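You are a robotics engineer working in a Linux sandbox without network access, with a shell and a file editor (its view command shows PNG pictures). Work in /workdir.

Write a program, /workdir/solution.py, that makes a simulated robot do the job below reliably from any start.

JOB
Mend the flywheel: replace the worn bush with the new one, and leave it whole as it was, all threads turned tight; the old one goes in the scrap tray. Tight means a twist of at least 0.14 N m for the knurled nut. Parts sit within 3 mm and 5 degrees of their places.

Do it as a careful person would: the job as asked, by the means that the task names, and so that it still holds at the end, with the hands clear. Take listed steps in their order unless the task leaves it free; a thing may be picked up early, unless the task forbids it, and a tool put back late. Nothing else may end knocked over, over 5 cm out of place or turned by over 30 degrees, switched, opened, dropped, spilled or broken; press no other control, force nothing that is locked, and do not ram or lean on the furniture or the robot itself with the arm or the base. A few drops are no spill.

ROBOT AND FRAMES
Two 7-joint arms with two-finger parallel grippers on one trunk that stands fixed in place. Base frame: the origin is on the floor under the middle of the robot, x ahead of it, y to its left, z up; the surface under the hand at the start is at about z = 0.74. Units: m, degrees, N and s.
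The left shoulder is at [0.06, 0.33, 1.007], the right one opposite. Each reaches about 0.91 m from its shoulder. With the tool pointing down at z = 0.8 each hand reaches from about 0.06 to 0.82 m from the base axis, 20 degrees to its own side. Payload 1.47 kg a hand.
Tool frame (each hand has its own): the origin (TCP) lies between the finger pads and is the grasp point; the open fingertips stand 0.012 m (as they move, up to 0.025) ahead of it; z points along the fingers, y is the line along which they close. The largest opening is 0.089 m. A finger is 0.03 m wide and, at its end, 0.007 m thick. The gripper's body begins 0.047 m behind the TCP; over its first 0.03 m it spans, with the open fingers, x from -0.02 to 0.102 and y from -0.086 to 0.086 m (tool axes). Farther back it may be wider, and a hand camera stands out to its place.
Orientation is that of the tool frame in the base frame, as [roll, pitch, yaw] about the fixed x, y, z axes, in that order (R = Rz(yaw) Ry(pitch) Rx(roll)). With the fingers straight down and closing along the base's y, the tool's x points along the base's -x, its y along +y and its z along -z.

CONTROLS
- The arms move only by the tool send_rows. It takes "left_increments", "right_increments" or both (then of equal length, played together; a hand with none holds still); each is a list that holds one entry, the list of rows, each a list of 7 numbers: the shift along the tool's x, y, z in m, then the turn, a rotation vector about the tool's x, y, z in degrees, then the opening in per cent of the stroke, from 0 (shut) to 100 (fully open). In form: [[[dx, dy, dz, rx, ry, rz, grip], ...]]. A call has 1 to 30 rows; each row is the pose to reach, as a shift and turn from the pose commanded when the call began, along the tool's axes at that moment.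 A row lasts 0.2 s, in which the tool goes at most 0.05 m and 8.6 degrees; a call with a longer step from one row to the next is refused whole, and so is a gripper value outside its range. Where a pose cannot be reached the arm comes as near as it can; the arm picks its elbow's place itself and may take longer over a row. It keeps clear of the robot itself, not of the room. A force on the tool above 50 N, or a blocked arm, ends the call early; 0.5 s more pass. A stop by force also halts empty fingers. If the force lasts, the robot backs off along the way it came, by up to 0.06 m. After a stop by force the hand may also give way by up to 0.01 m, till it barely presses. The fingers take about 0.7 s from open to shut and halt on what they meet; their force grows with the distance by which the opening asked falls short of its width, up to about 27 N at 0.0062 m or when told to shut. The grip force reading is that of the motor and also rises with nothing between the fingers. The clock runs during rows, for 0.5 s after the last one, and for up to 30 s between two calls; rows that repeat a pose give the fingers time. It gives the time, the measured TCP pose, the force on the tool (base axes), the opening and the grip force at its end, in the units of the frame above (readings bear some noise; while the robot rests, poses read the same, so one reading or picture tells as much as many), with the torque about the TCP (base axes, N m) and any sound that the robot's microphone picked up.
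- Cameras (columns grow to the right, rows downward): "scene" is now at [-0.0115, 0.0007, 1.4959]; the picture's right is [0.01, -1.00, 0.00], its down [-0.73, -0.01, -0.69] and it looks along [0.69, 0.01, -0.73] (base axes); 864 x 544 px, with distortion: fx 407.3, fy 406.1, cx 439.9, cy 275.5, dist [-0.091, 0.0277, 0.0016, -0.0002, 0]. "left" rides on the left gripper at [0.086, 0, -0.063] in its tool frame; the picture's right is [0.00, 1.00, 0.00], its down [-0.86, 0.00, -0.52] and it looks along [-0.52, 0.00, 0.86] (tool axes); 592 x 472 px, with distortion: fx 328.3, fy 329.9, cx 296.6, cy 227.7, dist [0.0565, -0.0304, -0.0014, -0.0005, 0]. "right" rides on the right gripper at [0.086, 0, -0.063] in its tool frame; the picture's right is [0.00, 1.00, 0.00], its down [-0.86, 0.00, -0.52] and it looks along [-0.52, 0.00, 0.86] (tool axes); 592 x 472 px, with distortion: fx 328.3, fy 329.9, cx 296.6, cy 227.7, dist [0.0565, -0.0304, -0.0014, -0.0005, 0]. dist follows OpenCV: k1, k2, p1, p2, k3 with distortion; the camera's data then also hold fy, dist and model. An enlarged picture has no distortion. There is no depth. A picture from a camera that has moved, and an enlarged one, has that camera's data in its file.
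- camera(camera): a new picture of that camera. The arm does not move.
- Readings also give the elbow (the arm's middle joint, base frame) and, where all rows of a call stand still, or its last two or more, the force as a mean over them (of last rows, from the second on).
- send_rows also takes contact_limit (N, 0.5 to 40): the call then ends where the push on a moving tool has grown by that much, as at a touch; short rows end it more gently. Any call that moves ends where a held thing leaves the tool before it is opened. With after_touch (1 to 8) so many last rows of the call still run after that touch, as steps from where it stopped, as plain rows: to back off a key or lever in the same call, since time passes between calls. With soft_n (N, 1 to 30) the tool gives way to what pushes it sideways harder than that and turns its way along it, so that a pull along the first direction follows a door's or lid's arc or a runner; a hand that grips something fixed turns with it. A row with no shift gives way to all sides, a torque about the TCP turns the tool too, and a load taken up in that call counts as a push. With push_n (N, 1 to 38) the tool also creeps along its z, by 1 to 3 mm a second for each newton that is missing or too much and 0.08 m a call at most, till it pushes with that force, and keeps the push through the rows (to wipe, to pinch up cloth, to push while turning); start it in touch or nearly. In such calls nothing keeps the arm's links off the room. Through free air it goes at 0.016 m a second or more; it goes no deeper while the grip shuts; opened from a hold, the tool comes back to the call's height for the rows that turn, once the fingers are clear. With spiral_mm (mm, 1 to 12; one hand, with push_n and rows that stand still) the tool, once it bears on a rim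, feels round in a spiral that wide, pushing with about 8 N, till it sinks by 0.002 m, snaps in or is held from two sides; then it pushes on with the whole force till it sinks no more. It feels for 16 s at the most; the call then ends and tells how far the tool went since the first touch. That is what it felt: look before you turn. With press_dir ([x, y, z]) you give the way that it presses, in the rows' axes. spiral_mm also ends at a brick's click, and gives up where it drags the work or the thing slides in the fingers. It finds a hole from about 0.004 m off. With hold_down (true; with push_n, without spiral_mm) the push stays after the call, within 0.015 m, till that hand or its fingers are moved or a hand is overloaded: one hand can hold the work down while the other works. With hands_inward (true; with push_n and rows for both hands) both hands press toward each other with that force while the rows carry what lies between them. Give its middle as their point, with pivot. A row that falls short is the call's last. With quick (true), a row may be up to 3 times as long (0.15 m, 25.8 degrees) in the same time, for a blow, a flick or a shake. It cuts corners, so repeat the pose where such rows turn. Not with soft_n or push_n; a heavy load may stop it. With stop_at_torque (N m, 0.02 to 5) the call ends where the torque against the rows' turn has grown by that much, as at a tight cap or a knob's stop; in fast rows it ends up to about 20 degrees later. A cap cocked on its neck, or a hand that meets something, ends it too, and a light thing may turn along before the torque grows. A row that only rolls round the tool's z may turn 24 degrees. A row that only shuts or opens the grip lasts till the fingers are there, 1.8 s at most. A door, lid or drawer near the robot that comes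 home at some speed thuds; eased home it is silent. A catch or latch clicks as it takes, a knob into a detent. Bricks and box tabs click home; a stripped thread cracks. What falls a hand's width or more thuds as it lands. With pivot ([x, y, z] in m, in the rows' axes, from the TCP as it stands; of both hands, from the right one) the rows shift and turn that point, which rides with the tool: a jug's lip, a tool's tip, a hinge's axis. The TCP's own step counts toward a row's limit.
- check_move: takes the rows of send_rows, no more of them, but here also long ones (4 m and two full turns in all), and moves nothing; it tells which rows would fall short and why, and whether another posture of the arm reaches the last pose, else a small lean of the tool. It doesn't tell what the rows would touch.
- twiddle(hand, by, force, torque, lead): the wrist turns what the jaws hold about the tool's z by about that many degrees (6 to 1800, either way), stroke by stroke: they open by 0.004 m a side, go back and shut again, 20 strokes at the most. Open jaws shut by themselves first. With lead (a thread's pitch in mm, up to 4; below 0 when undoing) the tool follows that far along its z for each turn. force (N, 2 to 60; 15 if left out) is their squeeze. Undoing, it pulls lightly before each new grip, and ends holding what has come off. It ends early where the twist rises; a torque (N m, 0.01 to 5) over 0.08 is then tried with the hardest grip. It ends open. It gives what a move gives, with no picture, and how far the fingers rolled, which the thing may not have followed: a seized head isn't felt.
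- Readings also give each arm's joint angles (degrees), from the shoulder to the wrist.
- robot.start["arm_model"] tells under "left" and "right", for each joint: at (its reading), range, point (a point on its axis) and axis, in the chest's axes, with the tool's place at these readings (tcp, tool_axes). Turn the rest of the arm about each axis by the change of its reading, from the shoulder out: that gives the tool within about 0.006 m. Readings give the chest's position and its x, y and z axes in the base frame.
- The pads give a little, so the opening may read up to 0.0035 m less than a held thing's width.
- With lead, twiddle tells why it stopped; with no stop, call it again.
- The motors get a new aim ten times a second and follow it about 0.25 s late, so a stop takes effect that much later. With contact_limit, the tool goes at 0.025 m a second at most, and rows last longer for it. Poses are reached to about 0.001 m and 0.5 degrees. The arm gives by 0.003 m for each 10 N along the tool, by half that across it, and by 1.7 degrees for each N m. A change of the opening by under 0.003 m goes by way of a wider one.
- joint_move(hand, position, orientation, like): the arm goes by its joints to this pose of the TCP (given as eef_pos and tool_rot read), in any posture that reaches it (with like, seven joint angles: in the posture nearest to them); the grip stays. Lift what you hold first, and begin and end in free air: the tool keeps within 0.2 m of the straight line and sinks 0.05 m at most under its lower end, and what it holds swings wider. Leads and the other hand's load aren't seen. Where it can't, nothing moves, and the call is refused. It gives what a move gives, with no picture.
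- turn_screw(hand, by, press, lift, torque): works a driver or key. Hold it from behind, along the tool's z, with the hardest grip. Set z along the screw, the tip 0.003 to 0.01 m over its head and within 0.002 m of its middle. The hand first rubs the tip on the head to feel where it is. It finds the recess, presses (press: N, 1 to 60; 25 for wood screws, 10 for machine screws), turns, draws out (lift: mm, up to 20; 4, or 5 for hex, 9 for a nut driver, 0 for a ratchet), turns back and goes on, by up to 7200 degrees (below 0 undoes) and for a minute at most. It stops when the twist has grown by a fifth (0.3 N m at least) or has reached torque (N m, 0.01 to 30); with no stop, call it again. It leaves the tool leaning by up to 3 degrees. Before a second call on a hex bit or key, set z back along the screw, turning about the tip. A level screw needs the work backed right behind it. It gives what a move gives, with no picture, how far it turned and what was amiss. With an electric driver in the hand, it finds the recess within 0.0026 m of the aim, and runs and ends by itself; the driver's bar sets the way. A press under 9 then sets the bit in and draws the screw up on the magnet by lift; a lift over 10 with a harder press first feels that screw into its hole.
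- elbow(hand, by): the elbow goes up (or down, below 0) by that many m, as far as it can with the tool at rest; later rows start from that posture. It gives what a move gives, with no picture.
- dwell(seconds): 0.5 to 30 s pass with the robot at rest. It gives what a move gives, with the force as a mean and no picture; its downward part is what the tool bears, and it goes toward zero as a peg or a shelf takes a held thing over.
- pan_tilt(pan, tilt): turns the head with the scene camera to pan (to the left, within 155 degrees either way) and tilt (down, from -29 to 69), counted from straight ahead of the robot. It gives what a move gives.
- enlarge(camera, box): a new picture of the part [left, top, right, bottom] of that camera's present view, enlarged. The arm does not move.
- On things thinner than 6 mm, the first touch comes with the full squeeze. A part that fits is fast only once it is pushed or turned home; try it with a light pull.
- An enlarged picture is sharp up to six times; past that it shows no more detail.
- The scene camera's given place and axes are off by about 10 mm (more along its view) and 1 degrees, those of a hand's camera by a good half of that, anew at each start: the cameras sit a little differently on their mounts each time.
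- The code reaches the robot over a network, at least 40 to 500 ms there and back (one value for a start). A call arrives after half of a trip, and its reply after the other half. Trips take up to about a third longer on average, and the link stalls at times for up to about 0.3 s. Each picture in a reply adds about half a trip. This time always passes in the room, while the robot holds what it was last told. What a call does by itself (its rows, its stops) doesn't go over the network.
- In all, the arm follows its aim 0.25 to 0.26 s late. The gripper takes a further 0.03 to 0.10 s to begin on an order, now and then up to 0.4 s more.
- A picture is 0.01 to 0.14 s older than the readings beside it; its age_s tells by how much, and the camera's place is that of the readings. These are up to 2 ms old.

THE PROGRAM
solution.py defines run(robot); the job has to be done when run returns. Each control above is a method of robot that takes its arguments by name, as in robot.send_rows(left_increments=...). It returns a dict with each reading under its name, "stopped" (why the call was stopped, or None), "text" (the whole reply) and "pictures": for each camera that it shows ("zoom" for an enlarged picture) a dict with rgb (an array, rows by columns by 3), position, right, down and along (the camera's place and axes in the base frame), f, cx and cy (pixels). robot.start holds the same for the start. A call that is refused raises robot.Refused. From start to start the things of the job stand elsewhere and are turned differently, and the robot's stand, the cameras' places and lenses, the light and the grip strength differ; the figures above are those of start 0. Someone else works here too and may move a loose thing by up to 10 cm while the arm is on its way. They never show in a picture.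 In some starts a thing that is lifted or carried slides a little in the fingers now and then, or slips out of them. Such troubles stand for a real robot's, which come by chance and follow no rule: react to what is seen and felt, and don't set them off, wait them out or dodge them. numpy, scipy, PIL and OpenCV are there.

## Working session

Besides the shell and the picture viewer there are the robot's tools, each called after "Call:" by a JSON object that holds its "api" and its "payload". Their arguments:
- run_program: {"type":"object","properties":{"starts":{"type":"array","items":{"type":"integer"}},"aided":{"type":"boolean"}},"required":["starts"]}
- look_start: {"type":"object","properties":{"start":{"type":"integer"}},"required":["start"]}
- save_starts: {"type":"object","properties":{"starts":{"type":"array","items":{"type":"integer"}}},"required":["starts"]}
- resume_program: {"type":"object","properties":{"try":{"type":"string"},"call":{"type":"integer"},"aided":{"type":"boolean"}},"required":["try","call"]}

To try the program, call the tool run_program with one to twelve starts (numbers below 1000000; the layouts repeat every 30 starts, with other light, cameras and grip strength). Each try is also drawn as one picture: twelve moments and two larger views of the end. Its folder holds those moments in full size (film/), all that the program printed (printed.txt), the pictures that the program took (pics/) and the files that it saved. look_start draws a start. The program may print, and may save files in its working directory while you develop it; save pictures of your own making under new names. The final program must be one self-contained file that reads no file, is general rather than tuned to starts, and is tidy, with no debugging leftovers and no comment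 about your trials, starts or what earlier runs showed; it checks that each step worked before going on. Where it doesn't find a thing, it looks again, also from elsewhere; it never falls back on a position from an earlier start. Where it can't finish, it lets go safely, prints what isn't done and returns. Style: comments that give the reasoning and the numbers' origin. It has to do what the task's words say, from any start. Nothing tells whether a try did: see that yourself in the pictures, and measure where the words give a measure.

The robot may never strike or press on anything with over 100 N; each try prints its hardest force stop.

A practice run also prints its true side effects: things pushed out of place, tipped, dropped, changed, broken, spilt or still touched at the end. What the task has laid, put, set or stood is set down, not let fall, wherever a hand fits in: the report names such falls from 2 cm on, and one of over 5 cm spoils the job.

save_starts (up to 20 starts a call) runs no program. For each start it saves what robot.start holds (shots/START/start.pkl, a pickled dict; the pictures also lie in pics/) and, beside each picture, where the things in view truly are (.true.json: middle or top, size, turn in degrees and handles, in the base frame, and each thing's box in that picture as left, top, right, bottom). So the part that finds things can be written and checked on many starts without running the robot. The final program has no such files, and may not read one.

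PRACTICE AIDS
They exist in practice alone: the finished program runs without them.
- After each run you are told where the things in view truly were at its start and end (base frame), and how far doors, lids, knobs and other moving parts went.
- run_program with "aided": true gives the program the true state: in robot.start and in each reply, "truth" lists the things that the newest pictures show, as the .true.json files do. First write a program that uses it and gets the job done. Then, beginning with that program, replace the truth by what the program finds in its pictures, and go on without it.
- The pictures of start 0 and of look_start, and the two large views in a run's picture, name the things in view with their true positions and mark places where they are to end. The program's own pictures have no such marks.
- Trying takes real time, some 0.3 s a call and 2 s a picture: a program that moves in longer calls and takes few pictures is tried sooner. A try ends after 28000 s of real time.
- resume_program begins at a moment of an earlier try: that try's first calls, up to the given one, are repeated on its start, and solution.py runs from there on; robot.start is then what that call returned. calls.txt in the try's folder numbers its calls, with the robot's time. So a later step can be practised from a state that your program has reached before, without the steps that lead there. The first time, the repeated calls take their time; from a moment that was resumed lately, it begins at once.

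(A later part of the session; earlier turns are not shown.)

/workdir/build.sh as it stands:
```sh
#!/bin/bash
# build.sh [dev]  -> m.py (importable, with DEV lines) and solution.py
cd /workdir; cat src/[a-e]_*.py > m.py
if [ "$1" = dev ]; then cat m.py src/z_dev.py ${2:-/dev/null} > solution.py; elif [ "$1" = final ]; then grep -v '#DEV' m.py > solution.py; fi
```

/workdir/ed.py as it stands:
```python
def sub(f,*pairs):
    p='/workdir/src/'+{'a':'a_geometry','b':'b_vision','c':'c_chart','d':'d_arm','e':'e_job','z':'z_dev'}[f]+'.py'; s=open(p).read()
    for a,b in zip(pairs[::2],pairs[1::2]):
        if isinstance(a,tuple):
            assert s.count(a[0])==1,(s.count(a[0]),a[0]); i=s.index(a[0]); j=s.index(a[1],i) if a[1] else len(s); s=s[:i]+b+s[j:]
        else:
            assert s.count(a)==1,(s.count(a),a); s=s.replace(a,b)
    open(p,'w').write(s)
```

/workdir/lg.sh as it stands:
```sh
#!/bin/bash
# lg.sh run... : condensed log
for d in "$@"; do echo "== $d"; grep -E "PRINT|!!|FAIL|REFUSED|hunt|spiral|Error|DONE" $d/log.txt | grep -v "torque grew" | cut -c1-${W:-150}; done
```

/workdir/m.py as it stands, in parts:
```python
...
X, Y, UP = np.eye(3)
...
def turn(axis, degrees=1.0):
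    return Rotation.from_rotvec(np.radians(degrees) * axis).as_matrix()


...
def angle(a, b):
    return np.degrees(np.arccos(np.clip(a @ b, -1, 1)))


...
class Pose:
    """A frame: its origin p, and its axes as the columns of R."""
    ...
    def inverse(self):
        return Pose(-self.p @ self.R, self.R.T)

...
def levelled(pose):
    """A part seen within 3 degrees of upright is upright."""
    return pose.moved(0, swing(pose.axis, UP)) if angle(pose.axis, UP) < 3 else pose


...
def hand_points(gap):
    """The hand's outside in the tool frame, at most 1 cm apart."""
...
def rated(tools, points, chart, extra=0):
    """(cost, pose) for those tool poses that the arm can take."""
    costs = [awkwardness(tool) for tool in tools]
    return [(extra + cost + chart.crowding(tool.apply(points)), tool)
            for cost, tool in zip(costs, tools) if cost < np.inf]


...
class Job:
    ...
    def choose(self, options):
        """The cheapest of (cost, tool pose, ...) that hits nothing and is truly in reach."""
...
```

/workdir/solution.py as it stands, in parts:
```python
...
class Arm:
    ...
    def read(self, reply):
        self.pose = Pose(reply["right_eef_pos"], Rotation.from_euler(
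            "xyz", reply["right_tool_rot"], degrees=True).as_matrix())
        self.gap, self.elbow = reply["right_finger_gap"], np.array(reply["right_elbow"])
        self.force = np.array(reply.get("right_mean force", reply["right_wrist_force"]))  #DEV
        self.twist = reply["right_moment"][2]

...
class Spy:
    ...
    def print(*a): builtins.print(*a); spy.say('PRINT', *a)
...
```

View /workdir/runs/031_start114/film.png

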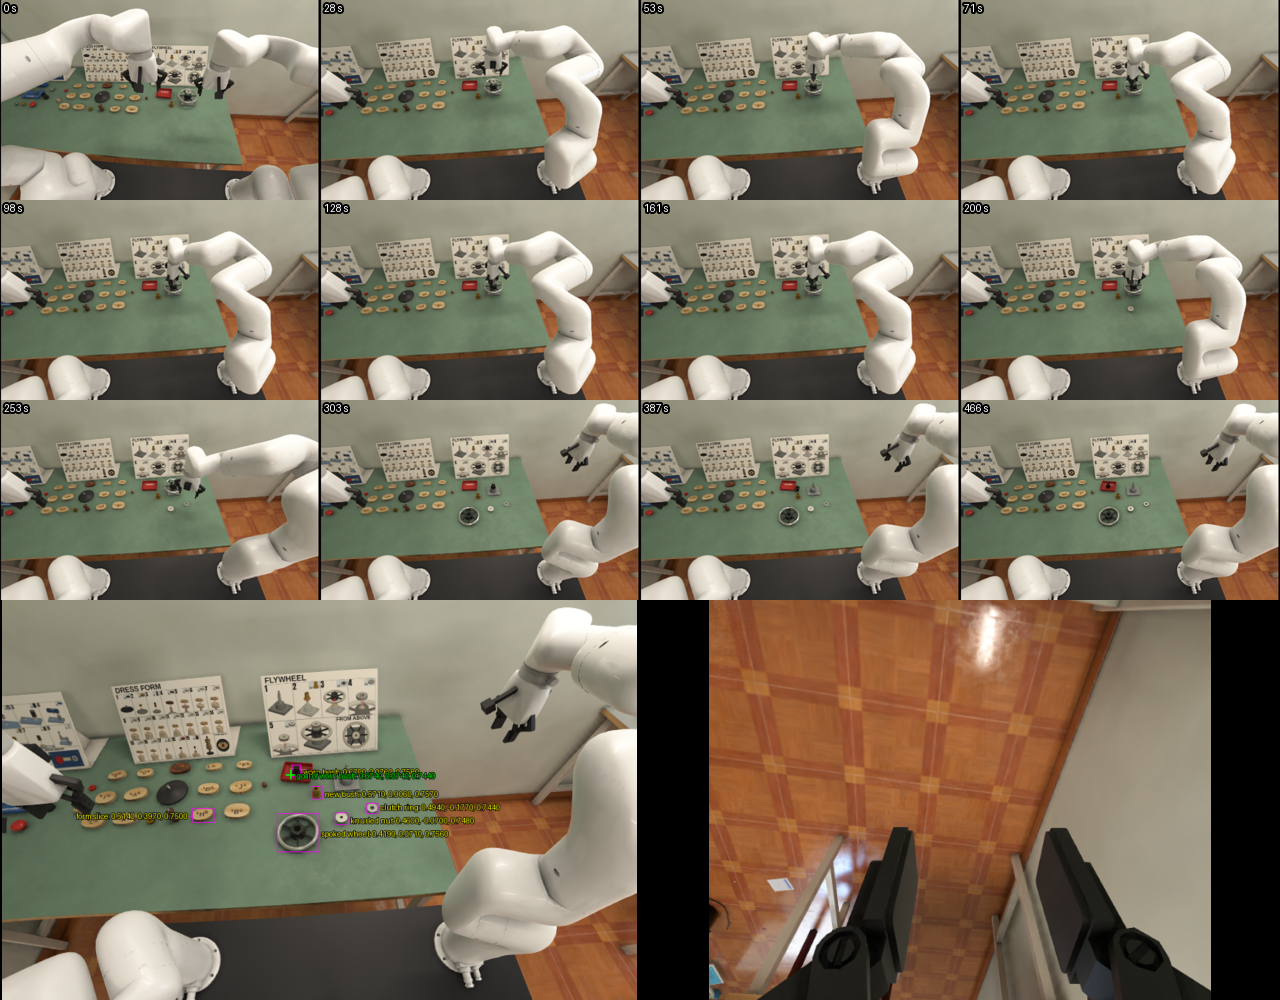

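```bash
cd /workdir && ./build.sh final && awk 'length>110 {print NR": "length}' solution.py | tr '\n' ' '; grep -n "note\|truth\|DEV" solution.py; python - <<'EOF'
import ast,re,collections
s=open('/workdir/solution.py').read(); t=ast.parse(s)
names=[n.name for n in ast.walk(t) if isinstance(n,(ast.FunctionDef,ast.ClassDef))]+[x.id for n in ast.walk(t) if isinstance(n,ast.Assign) for tt in n.targets for x in ast.walk(tt) if isinstance(x,ast.Name)]+[x.attr for n in ast.walk(t) if isinstance(n,ast.Assign) for tt in n.targets for x in ast.walk(tt) if isinstance(x,ast.Attribute)]
print([n for n in set(names) if len(re.findall(r'\b'+n+r'\b',s))<2])
EOF
```

```text
356: 114 528: 111 784: 113 1009: 113 1011: 111 1072: 111 1100: 111 1234: 111 1248: 117 1263: 112 1393: 114 ['run', '__matmul__']
```

Call:
{"api": "run_program", "payload": {"starts": [216,220,224,227,228,230,231,234,238,213]}}

```text
start 216: the program ran to its end; ended at 632 s after 332 calls; force stops 0; side effects: none; picture: runs/032_start216/film.png
truly, at the start (base frame, m): new bush middle [0.526, 0.099, 0.757], turned -10.0 degrees; spoked wheel middle [0.667, -0.053, 0.804], turned -90.0 degrees; clutch ring middle [0.667, -0.053, 0.824], turned -90.0 degrees; knurled nut middle [0.667, -0.053, 0.836], turned -90.0 degrees; scrap top [0.696, 0.081, 0.744], turned 5.0 degrees; form slice middle [0.569, 0.327, 0.75], turned -94.0 degrees; finial middle [0.677, 0.242, 0.751], turned -90.0 degrees; form slice middle [0.564, 0.447, 0.75], turned -85.0 degrees; form slice middle [0.674, 0.327, 0.75], turned -87.0 degrees; scrap tray middle [0.696, 0.081, 0.751], turned 5.0 degrees
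truly, at the end (base frame, m): new bush middle [0.667, -0.053, 0.802], turned -71.0 degrees; spoked wheel middle [0.667, -0.053, 0.804], turned -90.0 degrees; clutch ring middle [0.667, -0.052, 0.824], turned -90.0 degrees; knurled nut middle [0.667, -0.053, 0.836], turned -88.0 degrees; worn bush middle [0.697, 0.079, 0.761], turned -134.0 degrees; scrap top [0.696, 0.081, 0.744], turned 5.0 degrees; form slice middle [0.564, 0.447, 0.75], turned -85.0 degrees
wheel: it slipped out of the fingers
The flywheel is mended.

start 220: the program ran to its end; ended at 574 s after 320 calls; force stops 0; side effects: none; picture: runs/032_start220/film.png
truly, at the start (base frame, m): new bush middle [0.54, 0.162, 0.757], turned -37.0 degrees; spoked wheel middle [0.617, -0.103, 0.804], turned -90.0 degrees; clutch ring middle [0.617, -0.103, 0.824], turned -90.0 degrees; knurled nut middle [0.617, -0.103, 0.836], turned -90.0 degrees; scrap top [0.555, 0.047, 0.744], turned 90.0 degrees; scrap tray middle [0.555, 0.047, 0.751], turned 90.0 degrees; form slice middle [0.519, 0.277, 0.75], turned -94.0 degrees; finial middle [0.627, 0.192, 0.751], turned -90.0 degrees; form slice middle [0.624, 0.277, 0.75], turned -87.0 degrees; form slice middle [0.514, 0.397, 0.75], turned -85.0 degrees
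truly, at the end (base frame, m): new bush middle [0.617, -0.103, 0.802], turned -70.0 degrees; spoked wheel middle [0.616, -0.103, 0.804], turned -90.0 degrees; clutch ring middle [0.617, -0.102, 0.824], turned -91.0 degrees; knurled nut middle [0.617, -0.103, 0.836], turned -93.0 degrees; worn bush middle [0.559, 0.049, 0.761], turned -72.0 degrees; scrap top [0.555, 0.047, 0.744], turned 90.0 degrees; form slice middle [0.514, 0.397, 0.75], turned -85.0 degrees
The flywheel is mended.

start 224: the program ran to its end; ended at 594 s after 322 calls; force stops 0; side effects: none; picture: runs/032_start224/film.png
truly, at the start (base frame, m): new bush middle [0.545, 0.038, 0.757], turned 172.0 degrees; spoked wheel middle [0.617, -0.103, 0.804], turned -90.0 degrees; clutch ring middle [0.617, -0.103, 0.824], turned -90.0 degrees; knurled nut middle [0.617, -0.103, 0.836], turned -90.0 degrees; scrap top [0.682, -0.004, 0.744], turned -56.0 degrees; form slice middle [0.519, 0.277, 0.75], turned -94.0 degrees; finial middle [0.627, 0.192, 0.751], turned -90.0 degrees; form slice middle [0.624, 0.277, 0.75], turned -87.0 degrees; form slice middle [0.514, 0.397, 0.75], turned -85.0 degrees; scrap tray middle [0.682, -0.004, 0.751], turned -56.0 degrees; form slice middle [0.627, 0.397, 0.75], turned -93.0 degrees; form slice middle [0.736, 0.277, 0.75], turned -95.0 degrees
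truly, at the end (base frame, m): new bush middle [0.617, -0.103, 0.802], turned -7.0 degrees; spoked wheel middle [0.616, -0.102, 0.804], turned -90.0 degrees; clutch ring middle [0.617, -0.103, 0.824], turned -90.0 degrees; knurled nut middle [0.617, -0.103, 0.836], turned -93.0 degrees; worn bush middle [0.681, -0.008, 0.761], turned 165.0 degrees; scrap top [0.682, -0.004, 0.744], turned -56.0 degrees; form slice middle [0.514, 0.397, 0.75], turned -85.0 degrees
The flywheel is mended.

start 227: the program ran to its end; ended at 650 s after 334 calls; force stops 0; side effects: none; picture: runs/032_start227/film.png
truly, at the start (base frame, m): new bush middle [0.553, 0.101, 0.757], turned -36.0 degrees; spoked wheel middle [0.667, -0.103, 0.804], turned -90.0 degrees; clutch ring middle [0.667, -0.103, 0.824], turned -90.0 degrees; knurled nut middle [0.667, -0.103, 0.836], turned -90.0 degrees; scrap top [0.7, 0.068, 0.744], turned 74.0 degrees; form slice middle [0.569, 0.277, 0.75], turned -94.0 degrees; finial middle [0.677, 0.192, 0.751], turned -90.0 degrees; form slice middle [0.564, 0.397, 0.75], turned -85.0 degrees; form slice middle [0.675, 0.277, 0.75], turned -87.0 degrees; scrap tray middle [0.7, 0.068, 0.751], turned 74.0 degrees
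truly, at the end (base frame, m): new bush middle [0.667, -0.103, 0.802], turned -99.0 degrees; spoked wheel middle [0.666, -0.103, 0.804], turned -90.0 degrees; clutch ring middle [0.667, -0.103, 0.824], turned -89.0 degrees; knurled nut middle [0.667, -0.103, 0.836], turned -93.0 degrees; worn bush middle [0.702, 0.065, 0.761], turned 135.0 degrees; scrap top [0.7, 0.068, 0.744], turned 74.0 degrees
new bush: it is not where it was expected
The flywheel is mended.

start 228: the program ran to its end; ended at 674 s after 351 calls; force stops 0; side effects: none; picture: runs/032_start228/film.png
truly, at the start (base frame, m): new bush middle [0.458, 0.079, 0.757], turned -122.0 degrees; spoked wheel middle [0.617, -0.053, 0.804], turned -90.0 degrees; clutch ring middle [0.617, -0.053, 0.824], turned -90.0 degrees; knurled nut middle [0.617, -0.053, 0.836], turned -90.0 degrees; scrap top [0.607, 0.094, 0.744], turned 64.0 degrees; form slice middle [0.519, 0.327, 0.75], turned -94.0 degrees; finial middle [0.627, 0.242, 0.751], turned -90.0 degrees; scrap tray middle [0.607, 0.094, 0.751], turned 64.0 degrees; form slice middle [0.625, 0.327, 0.75], turned -87.0 degrees; form slice middle [0.514, 0.447, 0.75], turned -85.0 degrees
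truly, at the end (base frame, m): new bush middle [0.617, -0.053, 0.802], turned -143.0 degrees; spoked wheel middle [0.616, -0.053, 0.804], turned -150.0 degrees; clutch ring middle [0.617, -0.053, 0.824], turned -81.0 degrees; knurled nut middle [0.617, -0.053, 0.836], turned -97.0 degrees; worn bush middle [0.61, 0.098, 0.761], turned -90.0 degrees; scrap top [0.607, 0.094, 0.744], turned 64.0 degrees; form slice middle [0.514, 0.447, 0.75], turned -85.0 degrees; form slice middle [0.519, 0.327, 0.75], turned -94.0 degrees
wheel: it is not where it was expected
The flywheel is mended.

start 230: the program ran to its end; ended at 618 s after 345 calls; force stops 0; side effects: none; picture: runs/032_start230/film.png
truly, at the start (base frame, m): new bush middle [0.578, 0.135, 0.757], turned -56.0 degrees; spoked wheel middle [0.617, -0.103, 0.804], turned -90.0 degrees; clutch ring middle [0.617, -0.103, 0.824], turned -90.0 degrees; knurled nut middle [0.617, -0.103, 0.836], turned -90.0 degrees; scrap top [0.68, 0.041, 0.744], turned -99.0 degrees; form slice middle [0.519, 0.277, 0.75], turned -94.0 degrees
truly, at the end (base frame, m): new bush middle [0.617, -0.103, 0.802], turned -66.0 degrees; spoked wheel middle [0.617, -0.103, 0.804], turned -90.0 degrees; clutch ring middle [0.617, -0.102, 0.824], turned -99.0 degrees; knurled nut middle [0.617, -0.103, 0.836], turned -90.0 degrees; worn bush middle [0.68, 0.04, 0.761], turned -84.0 degrees; scrap top [0.68, 0.041, 0.744], turned -99.0 degrees; form slice middle [0.514, 0.397, 0.75], turned -85.0 degrees
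clutch ring: it slipped out of the fingers
The flywheel is mended.

start 231: the program ran to its end; ended at 681 s after 321 calls; force stops 0; side effects: none; picture: runs/032_start231/film.png
truly, at the start (base frame, m): new bush middle [0.589, 0.008, 0.757], turned -108.0 degrees; spoked wheel middle [0.717, -0.153, 0.804], turned -90.0 degrees; clutch ring middle [0.717, -0.153, 0.824], turned -90.0 degrees; knurled nut middle [0.717, -0.153, 0.836], turned -90.0 degrees; scrap top [0.706, 0.007, 0.744], turned -111.0 degrees
truly, at the end (base frame, m): new bush middle [0.717, -0.153, 0.802], turned -180.0 degrees; spoked wheel middle [0.716, -0.153, 0.804], turned -90.0 degrees; clutch ring middle [0.717, -0.152, 0.824], turned -80.0 degrees; knurled nut middle [0.717, -0.153, 0.836], turned -97.0 degrees; worn bush middle [0.701, 0.006, 0.761], turned 134.0 degrees; scrap top [0.706, 0.007, 0.744], turned -111.0 degrees
The flywheel is mended.

start 234: the program ran to its end; ended at 582 s after 324 calls; force stops 0; side effects: none; picture: runs/032_start234/film.png
truly, at the start (base frame, m): new bush middle [0.571, 0.006, 0.757], turned -115.0 degrees; spoked wheel middle [0.617, -0.103, 0.804], turned -90.0 degrees; clutch ring middle [0.617, -0.103, 0.824], turned -90.0 degrees; knurled nut middle [0.617, -0.103, 0.836], turned -90.0 degrees; scrap top [0.678, 0.065, 0.744], turned -94.0 degrees; form slice middle [0.519, 0.277, 0.75], turned -94.0 degrees; finial middle [0.627, 0.192, 0.751], turned -90.0 degrees; form slice middle [0.624, 0.277, 0.75], turned -87.0 degrees; form slice middle [0.514, 0.397, 0.75], turned -85.0 degrees; scrap tray middle [0.678, 0.065, 0.751], turned -94.0 degrees; form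 slice middle [0.627, 0.397, 0.75], turned -93.0 degrees; form slice middle [0.736, 0.277, 0.75], turned -95.0 degrees
truly, at the end (base frame, m): new bush middle [0.617, -0.103, 0.802], turned 176.0 degrees; spoked wheel middle [0.616, -0.103, 0.804], turned -90.0 degrees; clutch ring middle [0.617, -0.103, 0.824], turned -91.0 degrees; knurled nut middle [0.617, -0.103, 0.836], turned -92.0 degrees; worn bush middle [0.674, 0.065, 0.761], turned 122.0 degrees; scrap top [0.678, 0.065, 0.744], turned -94.0 degrees; form slice middle [0.514, 0.397, 0.75], turned -85.0 degrees
wheel: it met something on the way
The flywheel is mended.

start 238: the program ran to its end; ended at 711 s after 321 calls; force stops 0; side effects: none; picture: runs/032_start238/film.png
truly, at the start (base frame, m): new bush middle [0.569, 0.131, 0.757], turned -42.0 degrees; spoked wheel middle [0.617, -0.053, 0.804], turned -90.0 degrees; clutch ring middle [0.617, -0.053, 0.824], turned -90.0 degrees; knurled nut middle [0.617, -0.053, 0.836], turned -90.0 degrees; scrap top [0.704, 0.134, 0.744], turned -76.0 degrees; form slice middle [0.519, 0.327, 0.75], turned -94.0 degrees; finial middle [0.627, 0.242, 0.751], turned -90.0 degrees; form slice middle [0.514, 0.447, 0.75], turned -85.0 degrees; form slice middle [0.624, 0.327, 0.75], turned -87.0 degrees; form slice middle [0.627, 0.447, 0.75], turned -93.0 degrees
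truly, at the end (base frame, m): new bush middle [0.617, -0.053, 0.802], turned -152.0 degrees; spoked wheel middle [0.616, -0.053, 0.804], turned -90.0 degrees; clutch ring middle [0.617, -0.053, 0.824], turned -80.0 degrees; knurled nut middle [0.617, -0.053, 0.836], turned -93.0 degrees; worn bush middle [0.701, 0.132, 0.761], turned 135.0 degrees; scrap top [0.704, 0.134, 0.744], turned -76.0 degrees; form slice middle [0.514, 0.447, 0.75], turned -85.0 degrees; form slice middle [0.519, 0.327, 0.75], turned -94.0 degrees
The flywheel is mended.

start 213: the program ran to its end; ended at 670 s after 320 calls; force stops 0; side effects: none; picture: runs/032_start213/film.png
truly, at the start (base frame, m): new bush middle [0.526, -0.098, 0.757], turned -146.0 degrees; spoked wheel middle [0.617, -0.103, 0.804], turned -90.0 degrees; clutch ring middle [0.617, -0.103, 0.824], turned -90.0 degrees; knurled nut middle [0.617, -0.103, 0.836], turned -90.0 degrees; scrap top [0.502, 0.094, 0.744], turned -155.0 degrees; scrap tray middle [0.502, 0.094, 0.751], turned -155.0 degrees; form slice middle [0.519, 0.277, 0.75], turned -94.0 degrees; finial middle [0.627, 0.192, 0.751], turned -90.0 degrees
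truly, at the end (base frame, m): new bush middle [0.617, -0.103, 0.802], turned -150.0 degrees; spoked wheel middle [0.616, -0.103, 0.804], turned -90.0 degrees; clutch ring middle [0.617, -0.102, 0.824], turned -90.0 degrees; knurled nut middle [0.617, -0.103, 0.836], turned -88.0 degrees; worn bush middle [0.503, 0.092, 0.761], turned 45.0 degrees; scrap top [0.502, 0.094, 0.744], turned -155.0 degrees; form slice middle [0.514, 0.397, 0.75], turned -85.0 degrees
The flywheel is mended.
```

View /workdir/runs/032_start234/film.png

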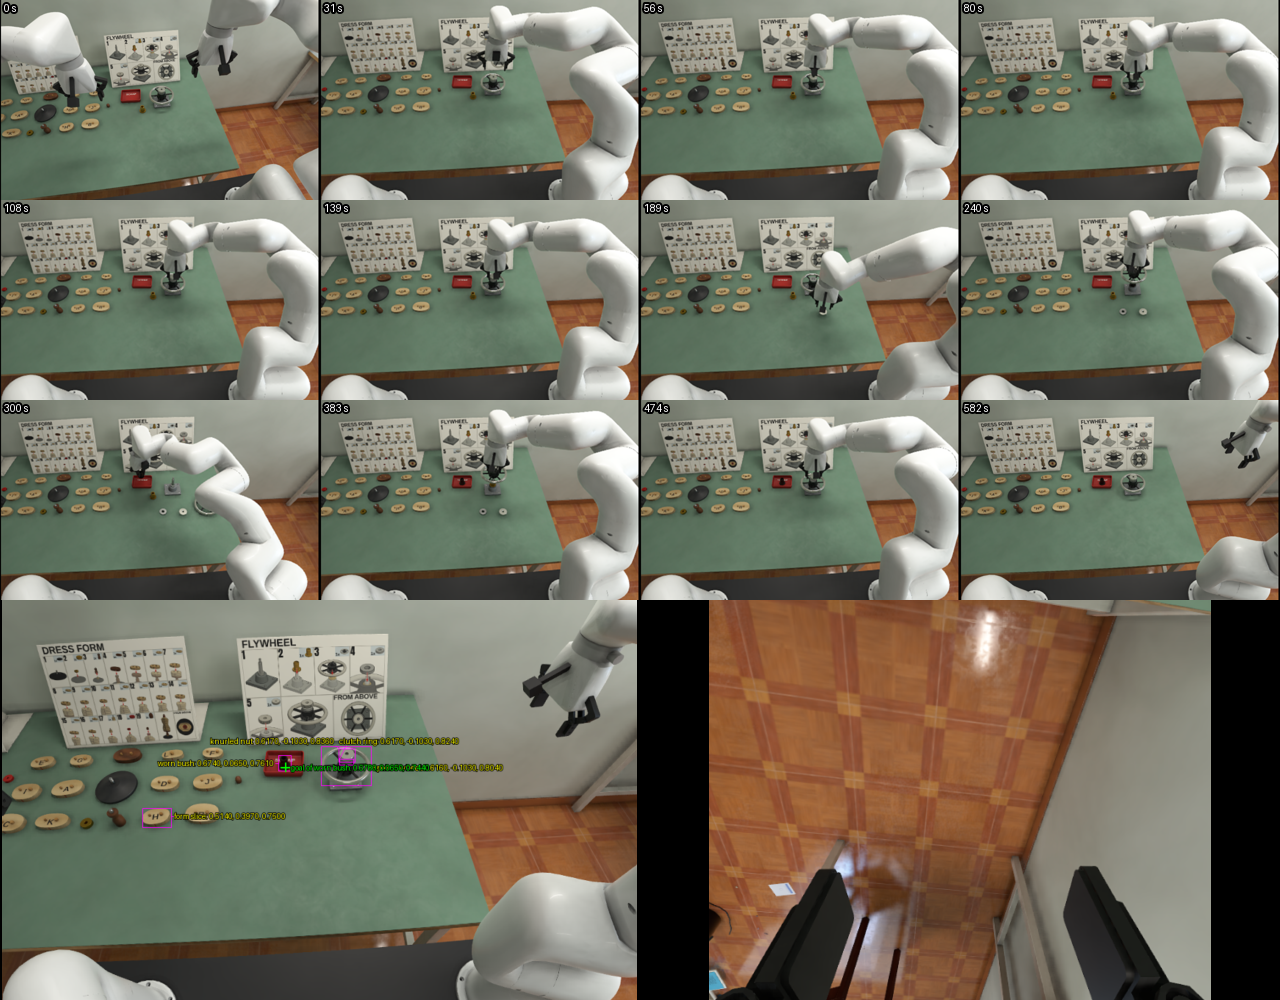

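```bash
cd /workdir && cp solution.py final_032.py && ls runs/032_start234 runs/032_start234/pics | tr '\n' ' ' && ./build.sh dev
```

```text
runs/032_start234: calls.txt film film.png pics printed.txt solution.py  runs/032_start234/pics: 000_left.json 000_left.png 000_right.json 000_right.png 000_scene.json 000_scene.png 005_zoom.json 005_zoom.png 008_right.json 008_right.png 011_right.json 011_right.png 014_right.json 014_right.png 016_right.json 016_right.png 019_right.json 019_right.png 022_right.json 022_right.png 115_right.json 115_right.png 122_right.json 122_right.png 136_right.json 136_right.png 142_right.json 142_right.png 161_right.json 161_right.png 167_right.json 167_right.png 172_zoom.json 172_zoom.png 186_right.json 186_right.png 189_right.json 189_right.png 195_right.json 195_right.png 202_right.json 202_right.png 212_zoom.json 212_zoom.png 221_right.json 221_right.png 227_right.json 227_right.png 236_zoom.json 236_zoom.png 245_right.json 245_right.png 251_right.json 251_right.png 259_zoom.json 259_zoom.png 268_right.json 268_right.png 273_right.json 273_right.png 282_zoom.json 282_zoom.png 362_right.json 362_right.png 366_right.json 366_right.png 
```

Call:
{"api": "run_program", "payload": {"starts": [234], "aided": true}}

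```text
start 234: the program ran to its end; ended at 675 s after 363 calls; force stops 0; side effects: none; picture: runs/033_start234/film.png
truly, at the start (base frame, m): new bush middle [0.571, 0.006, 0.757], turned -115.0 degrees; spoked wheel middle [0.617, -0.103, 0.804], turned -90.0 degrees; clutch ring middle [0.617, -0.103, 0.824], turned -90.0 degrees; knurled nut middle [0.617, -0.103, 0.836], turned -90.0 degrees; scrap top [0.678, 0.065, 0.744], turned -94.0 degrees; form slice middle [0.519, 0.277, 0.75], turned -94.0 degrees; finial middle [0.627, 0.192, 0.751], turned -90.0 degrees; form slice middle [0.624, 0.277, 0.75], turned -87.0 degrees; form slice middle [0.514, 0.397, 0.75], turned -85.0 degrees; scrap tray middle [0.678, 0.065, 0.751], turned -94.0 degrees; form slice middle [0.627, 0.397, 0.75], turned -93.0 degrees; form slice middle [0.736, 0.277, 0.75], turned -95.0 degrees
truly, at the end (base frame, m): new bush middle [0.617, -0.102, 0.802], turned 177.0 degrees; spoked wheel middle [0.617, -0.102, 0.804], turned -90.0 degrees; clutch ring middle [0.617, -0.103, 0.824], turned -90.0 degrees; knurled nut middle [0.617, -0.103, 0.836], turned -90.0 degrees; worn bush middle [0.674, 0.065, 0.761], turned 135.0 degrees; scrap top [0.678, 0.065, 0.744], turned -94.0 degrees; form slice middle [0.514, 0.397, 0.75], turned -85.0 degrees
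knurled nut: it slipped out of the fingers
wheel: it slipped out of the fingers
The flywheel is mended.
```

```bash
cd /workdir && sed -n 142,168p runs/032_start234/calls.txt | tr '\n' ';'; echo; sed -n 245,270p runs/032_start234/calls.txt | tr '\n' ';'; W=190 ./lg.sh runs/033_start234; cat > solution.py <<'EOF'
def run(robot):
    print([l for l in robot.start['text'].split('\n') if not l.startswith(('left','chest','head'))])
    o=robot.camera(camera='right'); print([(t['name'],t.get('centre'),t.get('tilt')) for t in o['truth']])
    print([l for l in robot.dwell(seconds=1)['text'].split('\n') if 'force' in l and 'right' in l])
EOF
```

```text
142 271.8 s check_move;143 272.8 s send_rows;144 273.6 s send_rows;145 279.2 s send_rows;146 282.4 s send_rows;147 283.8 s send_rows;148 285.0 s send_rows;149 285.8 s send_rows;150 289.6 s send_rows;151 289.7 s check_move;152 299.6 s send_rows;153 299.7 s camera;154 299.9 s check_move;155 302.5 s send_rows;156 302.6 s camera;157 305.2 s send_rows;158 308.2 s send_rows;159 309.2 s send_rows;160 310.0 s send_rows;161 312.4 s send_rows;162 312.4 s camera;163 312.7 s check_move;164 313.7 s send_rows;165 314.5 s send_rows;166 321.1 s send_rows;167 322.1 s send_rows;168 322.2 s camera;
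245 464.6 s send_rows;246 467.8 s send_rows;247 469.0 s send_rows;248 469.8 s send_rows;249 473.0 s send_rows;250 474.2 s send_rows;251 475.7 s send_rows;252 476.5 s send_rows;253 479.7 s send_rows;254 480.7 s send_rows;255 481.5 s send_rows;256 484.7 s send_rows;257 485.9 s send_rows;258 487.6 s send_rows;259 488.4 s send_rows;260 491.5 s send_rows;261 492.5 s send_rows;262 493.3 s send_rows;263 496.5 s send_rows;264 497.7 s send_rows;265 498.9 s send_rows;266 499.7 s send_rows;267 502.9 s send_rows;268 504.7 s send_rows;269 505.5 s send_rows;270 508.7 s send_rows;== runs/033_start234
[19 54.1]   !! send_rows ['stopped in row 3 (right hand): the held thing left the tool; the commanded pose is now the measured one'] [-1, 33, 30, 92, -18, 60, -138]
[87 175.3]   !! send_rows ['stopped in row 6 (right hand): the held thing left the tool; the commanded pose is now the measured one'] [-6, 34, 36, 90, -22, 63, -142]
[87 175.3] PRINT knurled nut: it slipped out of the fingers
[98 192.6] hunt knurled nut [ 0.6164 -0.1024  0.8434] tilt 0.7 q 0.72 ERR [-0.6  0.6 -0.6] true tilt 0
[147 289.8]   !! send_rows ['stopped in row 7 (right hand): the held thing left the tool; the commanded pose is now the measured one'] [2, 16, 16, 111, -6, 54, -139]
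[147 289.8] PRINT wheel: it slipped out of the fingers
[158 307.1] hunt wheel [ 0.5557 -0.1893  0.7564] tilt 3.7 q 0.67 ERR [-0.3  0.7 -0.6] true tilt 3
[363 675.1] PRINT The flywheel is mended.
[363 675.1] DONE cpu 49
```

```bash
cd /workdir && sed -n 112,141p runs/032_start234/calls.txt | tr '\n' ';' | sed 's/send_rows/sr/g'; echo; sed -n 186,210p runs/032_start234/calls.txt | tr '\n' ';'| sed 's/send_rows/sr/g'
```

```text
112 219.9 s sr;113 220.7 s sr;114 223.1 s sr;115 223.2 s camera;116 224.7 s elbow;117 224.8 s check_move;118 225.8 s sr;119 226.6 s sr;120 229.6 s sr;121 232.6 s sr;122 234.2 s sr;123 235.5 s sr;124 236.3 s sr;125 239.9 s sr;126 240.0 s check_move;127 248.6 s sr;128 250.4 s sr;129 250.6 s check_move;130 254.1 s sr;131 254.2 s camera;132 256.8 s sr;133 259.1 s sr;134 260.1 s sr;135 260.9 s sr;136 263.3 s sr;137 263.4 s camera;138 266.8 s sr;139 268.3 s joint_move;140 269.4 s pan_tilt;141 269.5 s enlarge;
186 356.5 s camera;187 356.8 s check_move;188 358.0 s sr;189 358.8 s sr;190 362.2 s sr;191 362.3 s camera;192 366.2 s sr;193 368.0 s sr;194 369.2 s sr;195 370.0 s sr;196 371.8 s sr;197 371.9 s check_move;198 383.4 s sr;199 383.5 s enlarge;200 385.1 s sr;201 386.3 s sr;202 387.5 s sr;203 394.1 s sr;204 394.9 s sr;205 397.1 s sr;206 397.9 s sr;207 400.3 s sr;208 400.4 s camera;209 400.7 s check_move;210 401.5 s sr;
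```

Call:
{"api": "resume_program", "payload": {"try": "032_start234", "call": 127, "aided": true}}

```text
start 234: the program ran to its end; ended at 250 s after 2 calls; force stops 0; side effects: bw wheel is still touched; picture: runs/034_start234/film.png
truly, at the start (base frame, m): new bush middle [0.571, 0.006, 0.757], turned -115.0 degrees; spoked wheel middle [0.617, -0.103, 0.804], turned -90.0 degrees; clutch ring middle [0.617, -0.103, 0.824], turned -90.0 degrees; knurled nut middle [0.617, -0.103, 0.836], turned -90.0 degrees; scrap top [0.678, 0.065, 0.744], turned -94.0 degrees; form slice middle [0.519, 0.277, 0.75], turned -94.0 degrees; finial middle [0.627, 0.192, 0.751], turned -90.0 degrees; form slice middle [0.624, 0.277, 0.75], turned -87.0 degrees; form slice middle [0.514, 0.397, 0.75], turned -85.0 degrees; scrap tray middle [0.678, 0.065, 0.751], turned -94.0 degrees; form slice middle [0.627, 0.397, 0.75], turned -93.0 degrees; form slice middle [0.736, 0.277, 0.75], turned -95.0 degrees
truly, at the end (base frame, m): new bush middle [0.571, 0.006, 0.757], turned -115.0 degrees; spoked wheel middle [0.522, -0.239, 0.805], turned -102.0 degrees; clutch ring middle [0.472, -0.041, 0.744], turned -74.0 degrees; knurled nut middle [0.46, -0.14, 0.748], turned -95.0 degrees; worn bush middle [0.617, -0.103, 0.802], turned -91.0 degrees; scrap top [0.678, 0.065, 0.744], turned -94.0 degrees; scrap tray middle [0.678, 0.065, 0.751], turned -94.0 degrees; flywheel leaflet middle [0.866, -0.033, 0.873], turned -89.0 degrees; form slice middle [0.514, 0.397, 0.75], turned -85.0 degrees
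['t: 248.6', 'right_eef_pos: [0.5211, -0.2386, 0.8338]', 'right_tool_rot: [-179.9, 0.2, 153.1]', 'right_wrist_force: [0.3, 0.6, -6.5]', 'right_moment: [0.02, 0.0, -0.02]', 'right_finger_gap: 0.0417', 'right_gripper_force: 27.3', 'right_joint angles: [9.7, 11.0, 1.6, 127.2, -0.7, 41.6, -141.3]', 'right_elbow: [0.1653, -0.3095, 1.2847]', "right joints allow a turn about the tool's z of: [360.0, -40.0]", "stopped in row 11 (right hand): the force on the tool changed by as much as was asked; the commanded pose now lies on the row's line, as far along as the tool got"]
[('new bush', [0.571, 0.006, 0.757], 0), ('spoked wheel', [0.522, -0.239, 0.804], 0), ('clutch ring', [0.472, -0.041, 0.744], 0), ('knurled nut', [0.46, -0.14, 0.748], 0), ('worn bush', [0.617, -0.103, 0.802], 0), ('scrap', None, None), ('scrap tray', [0.678, 0.065, 0.751], 0), ('flywheel leaflet', [0.866, -0.033, 0.873], 0), ('form slice', [0.514, 0.397, 0.75], 0)]
['right_wrist_force: [0.0, 0.1, -6.9]', 'right_mean force: [-0.24, -0.17, -6.3]', 'right_gripper_force: 28.6']
```

```bash
cd /workdir && cat > /tmp/e1.py <<'EOF'
from ed import sub
sub('e','''        # The six spokes look the same every 60 degrees.
        tools = [seat @ Pose(R=turn(UP, a)) @ self.hold.inverse()
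                 for a in range(0, 360, 60 if part is self.wheel else 10)]
        tool, = self.choose(rated(tools, hand_points(part.width + 0.016), self.chart()))
''','''        # Best turned as it was; but the six spokes look the same every 60 degrees.
        tools = [seat @ Pose(R=turn(UP, a)) @ self.hold.inverse()
                 for a in range(0, 360, 60 if part is self.wheel else 10)]
        points, chart = hand_points(part.width + 0.016), self.chart()
        tool, = self.choose(rated(tools, points, chart)
                            + rated(tools[:1], points, chart, -1) * (part in (self.wheel, self.ring)))
''','''        part.pose, part.lost = levelled(pose), False
''','''        # Of the turns that look the same, the least is the likeliest.
        pose = min((pose @ Pose(R=turn(UP, a)) for a in range(0, 360, 60)),
                   key=lambda turned: angle(turned.R[:, 0], part.pose.R[:, 0]))
        part.pose, part.lost = levelled(pose), False
''')
EOF
PYTHONPATH=. python /tmp/e1.py && ./build.sh dev
```

```text
(no output)
```

Call:
{"api": "run_program", "payload": {"starts": [300,301,302,303,304,305,306,307,308,309,310,311], "aided": true}}

```text
start 300: the program ran to its end; ended at 632 s after 331 calls; force stops 0; side effects: none; picture: runs/035_start300/film.png
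truly, at the start (base frame, m): new bush middle [0.648, 0.122, 0.757], turned 49.0 degrees; spoked wheel middle [0.667, -0.003, 0.804], turned -90.0 degrees; clutch ring middle [0.667, -0.003, 0.824], turned -90.0 degrees; knurled nut middle [0.667, -0.003, 0.836], turned -90.0 degrees; scrap top [0.771, 0.003, 0.744], turned 91.0 degrees
truly, at the end (base frame, m): new bush middle [0.667, -0.003, 0.802], turned 30.0 degrees; spoked wheel middle [0.666, -0.003, 0.804], turned -90.0 degrees; clutch ring middle [0.667, -0.003, 0.824], turned -91.0 degrees; knurled nut middle [0.667, -0.003, 0.836], turned -144.0 degrees; worn bush middle [0.77, 0.001, 0.761], turned -167.0 degrees; form slice middle [0.564, 0.497, 0.75], turned -85.0 degrees
The flywheel is mended.

start 301: the program ran to its end; ended at 694 s after 344 calls; force stops 0; side effects: none; picture: runs/035_start301/film.png
truly, at the start (base frame, m): new bush middle [0.673, 0.011, 0.757], turned 110.0 degrees; spoked wheel middle [0.617, -0.103, 0.804], turned -90.0 degrees; clutch ring middle [0.617, -0.103, 0.824], turned -90.0 degrees; knurled nut middle [0.617, -0.103, 0.836], turned -90.0 degrees; scrap top [0.518, -0.009, 0.744], turned 71.0 degrees; scrap tray middle [0.518, -0.009, 0.751], turned 71.0 degrees; form slice middle [0.519, 0.277, 0.75], turned -94.0 degrees
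truly, at the end (base frame, m): new bush middle [0.617, -0.102, 0.802], turned 48.0 degrees; spoked wheel middle [0.617, -0.102, 0.804], turned -90.0 degrees; clutch ring middle [0.617, -0.102, 0.824], turned -91.0 degrees; knurled nut middle [0.617, -0.103, 0.836], turned -92.0 degrees; worn bush middle [0.521, -0.006, 0.761], turned -75.0 degrees; scrap top [0.518, -0.009, 0.744], turned 71.0 degrees; form slice middle [0.514, 0.397, 0.75], turned -85.0 degrees
wheel: it is not where it was expected
The flywheel is mended.

start 302: the program ran to its end; ended at 857 s after 431 calls; force stops 1, the hardest at 50 N; side effects: none; picture: runs/035_start302/film.png
truly, at the start (base frame, m): new bush middle [0.484, -0.061, 0.757], turned -157.0 degrees; spoked wheel middle [0.617, -0.053, 0.804], turned -90.0 degrees; clutch ring middle [0.617, -0.053, 0.824], turned -90.0 degrees; knurled nut middle [0.617, -0.053, 0.836], turned -90.0 degrees; scrap top [0.55, 0.126, 0.744], turned 102.0 degrees; scrap tray middle [0.55, 0.126, 0.751], turned 102.0 degrees; form slice middle [0.519, 0.327, 0.75], turned -94.0 degrees
truly, at the end (base frame, m): new bush middle [0.617, -0.053, 0.802], turned -166.0 degrees; spoked wheel middle [0.616, -0.053, 0.804], turned -90.0 degrees; clutch ring middle [0.617, -0.053, 0.824], turned -86.0 degrees; knurled nut middle [0.617, -0.053, 0.836], turned -131.0 degrees; worn bush middle [0.553, 0.123, 0.761], turned -135.0 degrees; scrap top [0.55, 0.126, 0.744], turned 102.0 degrees; form slice middle [0.514, 0.447, 0.75], turned -85.0 degrees; form slice middle [0.519, 0.327, 0.75], turned -94.0 degrees
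knurled nut: it slipped out of the fingers
new bush: it slipped out of the fingers
knurled nut: it slipped out of the fingers
The flywheel is mended.

start 303: the program ran to its end; ended at 657 s after 320 calls; force stops 0; side effects: none; picture: runs/035_start303/film.png
truly, at the start (base frame, m): new bush middle [0.526, -0.098, 0.757], turned -146.0 degrees; spoked wheel middle [0.617, -0.103, 0.804], turned -90.0 degrees; clutch ring middle [0.617, -0.103, 0.824], turned -90.0 degrees; knurled nut middle [0.617, -0.103, 0.836], turned -90.0 degrees; scrap top [0.502, 0.094, 0.744], turned -155.0 degrees; scrap tray middle [0.502, 0.094, 0.751], turned -155.0 degrees; form slice middle [0.519, 0.277, 0.75], turned -94.0 degrees; finial middle [0.627, 0.192, 0.751], turned -90.0 degrees
truly, at the end (base frame, m): new bush middle [0.617, -0.103, 0.802], turned 163.0 degrees; spoked wheel middle [0.616, -0.103, 0.804], turned -90.0 degrees; clutch ring middle [0.617, -0.103, 0.824], turned -89.0 degrees; knurled nut middle [0.617, -0.103, 0.836], turned -94.0 degrees; worn bush middle [0.506, 0.093, 0.761], turned -151.0 degrees; scrap top [0.502, 0.094, 0.744], turned -155.0 degrees; form slice middle [0.514, 0.397, 0.75], turned -85.0 degrees
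The flywheel is mended.

start 304: the program did not end by itself; ended at 18 s after 6 calls; force stops 0; side effects: none; picture: runs/035_start304/film.png
truly, at the start (base frame, m): new bush middle [0.547, -0.236, 0.757], turned -179.0 degrees; spoked wheel middle [0.667, -0.203, 0.804], turned -90.0 degrees; clutch ring middle [0.667, -0.203, 0.824], turned -90.0 degrees; knurled nut middle [0.667, -0.203, 0.836], turned -90.0 degrees; scrap top [0.614, -0.016, 0.744], turned -159.0 degrees; form slice middle [0.569, 0.177, 0.75], turned -94.0 degrees; scrap tray middle [0.614, -0.016, 0.751], turned -159.0 degrees; finial middle [0.677, 0.092, 0.751], turned -90.0 degrees
truly, at the end (base frame, m): new bush middle [0.547, -0.236, 0.757], turned -179.0 degrees; spoked wheel middle [0.667, -0.203, 0.804], turned -90.0 degrees; clutch ring middle [0.667, -0.203, 0.824], turned -90.0 degrees; knurled nut middle [0.667, -0.203, 0.836], turned -90.0 degrees; scrap top [0.614, -0.016, 0.744], turned -159.0 degrees; flywheel leaflet middle [0.893, -0.132, 0.873], turned -87.0 degrees; scrap tray middle [0.614, -0.016, 0.751], turned -159.0 degrees; finial middle [0.677, 0.092, 0.751], turned -90.0 degrees; form slice middle [0.674, 0.177, 0.75], turned -87.0 degrees; form slice middle [0.569, 0.177, 0.75], turned -94.0 degrees; form slice middle [0.786, 0.177, 0.75], turned -95.0 degrees

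start 305: the program ran to its end; ended at 586 s after 321 calls; force stops 0; side effects: none; picture: runs/035_start305/film.png
truly, at the start (base frame, m): new bush middle [0.564, -0.164, 0.757], turned 122.0 degrees; spoked wheel middle [0.717, -0.153, 0.804], turned -90.0 degrees; clutch ring middle [0.717, -0.153, 0.824], turned -90.0 degrees; knurled nut middle [0.717, -0.153, 0.836], turned -90.0 degrees; scrap top [0.641, -0.002, 0.744], turned 178.0 degrees; form slice middle [0.619, 0.227, 0.75], turned -94.0 degrees; scrap tray middle [0.641, -0.002, 0.751], turned 178.0 degrees; finial middle [0.727, 0.142, 0.751], turned -90.0 degrees; form slice middle [0.724, 0.227, 0.75], turned -87.0 degrees; form slice middle [0.614, 0.347, 0.75], turned -85.0 degrees; form slice middle [0.727, 0.347, 0.75], turned -93.0 degrees
truly, at the end (base frame, m): new bush middle [0.717, -0.153, 0.802], turned 120.0 degrees; spoked wheel middle [0.717, -0.152, 0.804], turned -90.0 degrees; clutch ring middle [0.717, -0.152, 0.824], turned -90.0 degrees; knurled nut middle [0.717, -0.153, 0.836], turned -92.0 degrees; worn bush middle [0.644, -0.003, 0.761], turned -150.0 degrees; scrap top [0.641, -0.002, 0.744], turned 178.0 degrees
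The flywheel is mended.

start 306: the program ran to its end; ended at 693 s after 343 calls; force stops 0; side effects: none; picture: runs/035_start306/film.png
truly, at the start (base frame, m): new bush middle [0.526, 0.099, 0.757], turned -10.0 degrees; spoked wheel middle [0.667, -0.053, 0.804], turned -90.0 degrees; clutch ring middle [0.667, -0.053, 0.824], turned -90.0 degrees; knurled nut middle [0.667, -0.053, 0.836], turned -90.0 degrees; scrap top [0.696, 0.081, 0.744], turned 5.0 degrees
truly, at the end (base frame, m): new bush middle [0.667, -0.052, 0.802], turned -21.0 degrees; spoked wheel middle [0.667, -0.052, 0.804], turned -89.0 degrees; clutch ring middle [0.667, -0.053, 0.824], turned -119.0 degrees; knurled nut middle [0.667, -0.053, 0.836], turned -88.0 degrees; worn bush middle [0.695, 0.079, 0.761], turned -135.0 degrees; scrap top [0.696, 0.081, 0.744], turned 5.0 degrees; form slice middle [0.564, 0.447, 0.75], turned -85.0 degrees
clutch ring: it slipped out of the fingers
The flywheel is mended.

start 307: the program ran to its end; ended at 709 s after 334 calls; force stops 0; side effects: none; picture: runs/035_start307/film.png
truly, at the start (base frame, m): new bush middle [0.746, -0.039, 0.757], turned -32.0 degrees; spoked wheel middle [0.717, -0.153, 0.804], turned -90.0 degrees; clutch ring middle [0.717, -0.153, 0.824], turned -90.0 degrees; knurled nut middle [0.717, -0.153, 0.836], turned -90.0 degrees; scrap top [0.712, 0.063, 0.744], turned -164.0 degrees; form slice middle [0.619, 0.227, 0.75], turned -94.0 degrees; form slice middle [0.614, 0.347, 0.75], turned -85.0 degrees; finial middle [0.727, 0.142, 0.751], turned -90.0 degrees; scrap tray middle [0.712, 0.063, 0.751], turned -164.0 degrees; form slice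 middle [0.724, 0.227, 0.75], turned -87.0 degrees
truly, at the end (base frame, m): new bush middle [0.717, -0.152, 0.802], turned 35.0 degrees; spoked wheel middle [0.717, -0.152, 0.804], turned -90.0 degrees; clutch ring middle [0.718, -0.153, 0.824], turned -91.0 degrees; knurled nut middle [0.717, -0.153, 0.836], turned -87.0 degrees; worn bush middle [0.71, 0.061, 0.761], turned -105.0 degrees; scrap top [0.712, 0.063, 0.744], turned -164.0 degrees
The flywheel is mended.

start 308: the program ran to its end; ended at 760 s after 398 calls; force stops 0; side effects: none; picture: runs/035_start308/film.png
truly, at the start (base frame, m): new bush middle [0.506, -0.18, 0.757], turned 37.0 degrees; spoked wheel middle [0.617, -0.103, 0.804], turned -90.0 degrees; clutch ring middle [0.617, -0.103, 0.824], turned -90.0 degrees; knurled nut middle [0.617, -0.103, 0.836], turned -90.0 degrees; scrap top [0.584, 0.082, 0.744], turned 4.0 degrees; scrap tray middle [0.584, 0.082, 0.751], turned 4.0 degrees; form slice middle [0.519, 0.277, 0.75], turned -94.0 degrees; finial middle [0.627, 0.192, 0.751], turned -90.0 degrees
truly, at the end (base frame, m): new bush middle [0.617, -0.103, 0.802], turned -104.0 degrees; spoked wheel middle [0.616, -0.102, 0.804], turned -90.0 degrees; clutch ring middle [0.617, -0.102, 0.824], turned -91.0 degrees; knurled nut middle [0.617, -0.103, 0.836], turned -90.0 degrees; worn bush middle [0.585, 0.082, 0.761], turned -164.0 degrees; scrap top [0.584, 0.082, 0.744], turned 4.0 degrees; form slice middle [0.514, 0.397, 0.75], turned -85.0 degrees
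new bush: it slipped out of the fingers
new bush: it slipped out of the fingers
The flywheel is mended.

start 309: the program ran to its end; ended at 586 s after 317 calls; force stops 0; side effects: none; picture: runs/035_start309/film.png
truly, at the start (base frame, m): new bush middle [0.611, 0.123, 0.757], turned 101.0 degrees; spoked wheel middle [0.667, -0.003, 0.804], turned -90.0 degrees; clutch ring middle [0.667, -0.003, 0.824], turned -90.0 degrees; knurled nut middle [0.667, -0.003, 0.836], turned -90.0 degrees; scrap top [0.708, 0.192, 0.744], turned -67.0 degrees; form slice middle [0.569, 0.377, 0.75], turned -94.0 degrees; finial middle [0.677, 0.292, 0.751], turned -90.0 degrees; scrap tray middle [0.708, 0.192, 0.751], turned -67.0 degrees; form slice middle [0.675, 0.377, 0.75], turned -87.0 degrees; form slice middle [0.564, 0.497, 0.75], turned -85.0 degrees
truly, at the end (base frame, m): new bush middle [0.667, -0.003, 0.802], turned -149.0 degrees; spoked wheel middle [0.667, -0.002, 0.804], turned -90.0 degrees; clutch ring middle [0.667, -0.003, 0.824], turned -91.0 degrees; knurled nut middle [0.667, -0.003, 0.836], turned -86.0 degrees; worn bush middle [0.709, 0.195, 0.761], turned -134.0 degrees; scrap top [0.708, 0.192, 0.744], turned -67.0 degrees; form slice middle [0.564, 0.497, 0.75], turned -85.0 degrees
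The flywheel is mended.

start 310: the program ran to its end; ended at 667 s after 331 calls; force stops 0; side effects: none; picture: runs/035_start310/film.png
truly, at the start (base frame, m): new bush middle [0.54, 0.162, 0.757], turned -37.0 degrees; spoked wheel middle [0.617, -0.103, 0.804], turned -90.0 degrees; clutch ring middle [0.617, -0.103, 0.824], turned -90.0 degrees; knurled nut middle [0.617, -0.103, 0.836], turned -90.0 degrees; scrap top [0.555, 0.047, 0.744], turned 90.0 degrees; scrap tray middle [0.555, 0.047, 0.751], turned 90.0 degrees; form slice middle [0.519, 0.277, 0.75], turned -94.0 degrees; finial middle [0.627, 0.192, 0.751], turned -90.0 degrees; form slice middle [0.514, 0.397, 0.75], turned -85.0 degrees
truly, at the end (base frame, m): new bush middle [0.617, -0.103, 0.802], turned -127.0 degrees; spoked wheel middle [0.616, -0.103, 0.804], turned -90.0 degrees; clutch ring middle [0.617, -0.103, 0.824], turned -90.0 degrees; knurled nut middle [0.617, -0.103, 0.836], turned -101.0 degrees; worn bush middle [0.557, 0.05, 0.761], turned -75.0 degrees; scrap top [0.555, 0.047, 0.744], turned 90.0 degrees; form slice middle [0.514, 0.397, 0.75], turned -85.0 degrees
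The flywheel is mended.

start 311: the program ran to its end; ended at 609 s after 325 calls; force stops 0; side effects: none; picture: runs/035_start311/film.png
truly, at the start (base frame, m): new bush middle [0.496, -0.062, 0.757], turned -79.0 degrees; spoked wheel middle [0.617, -0.203, 0.804], turned -90.0 degrees; clutch ring middle [0.617, -0.203, 0.824], turned -90.0 degrees; knurled nut middle [0.617, -0.203, 0.836], turned -90.0 degrees; scrap top [0.7, -0.023, 0.744], turned -71.0 degrees; form slice middle [0.519, 0.177, 0.75], turned -94.0 degrees; finial middle [0.627, 0.092, 0.751], turned -90.0 degrees
truly, at the end (base frame, m): new bush middle [0.617, -0.202, 0.802], turned -90.0 degrees; spoked wheel middle [0.617, -0.202, 0.804], turned -90.0 degrees; clutch ring middle [0.617, -0.203, 0.824], turned -90.0 degrees; knurled nut middle [0.617, -0.203, 0.836], turned -100.0 degrees; worn bush middle [0.699, -0.025, 0.761], turned 150.0 degrees; scrap top [0.7, -0.023, 0.744], turned -71.0 degrees
The flywheel is mended.
```

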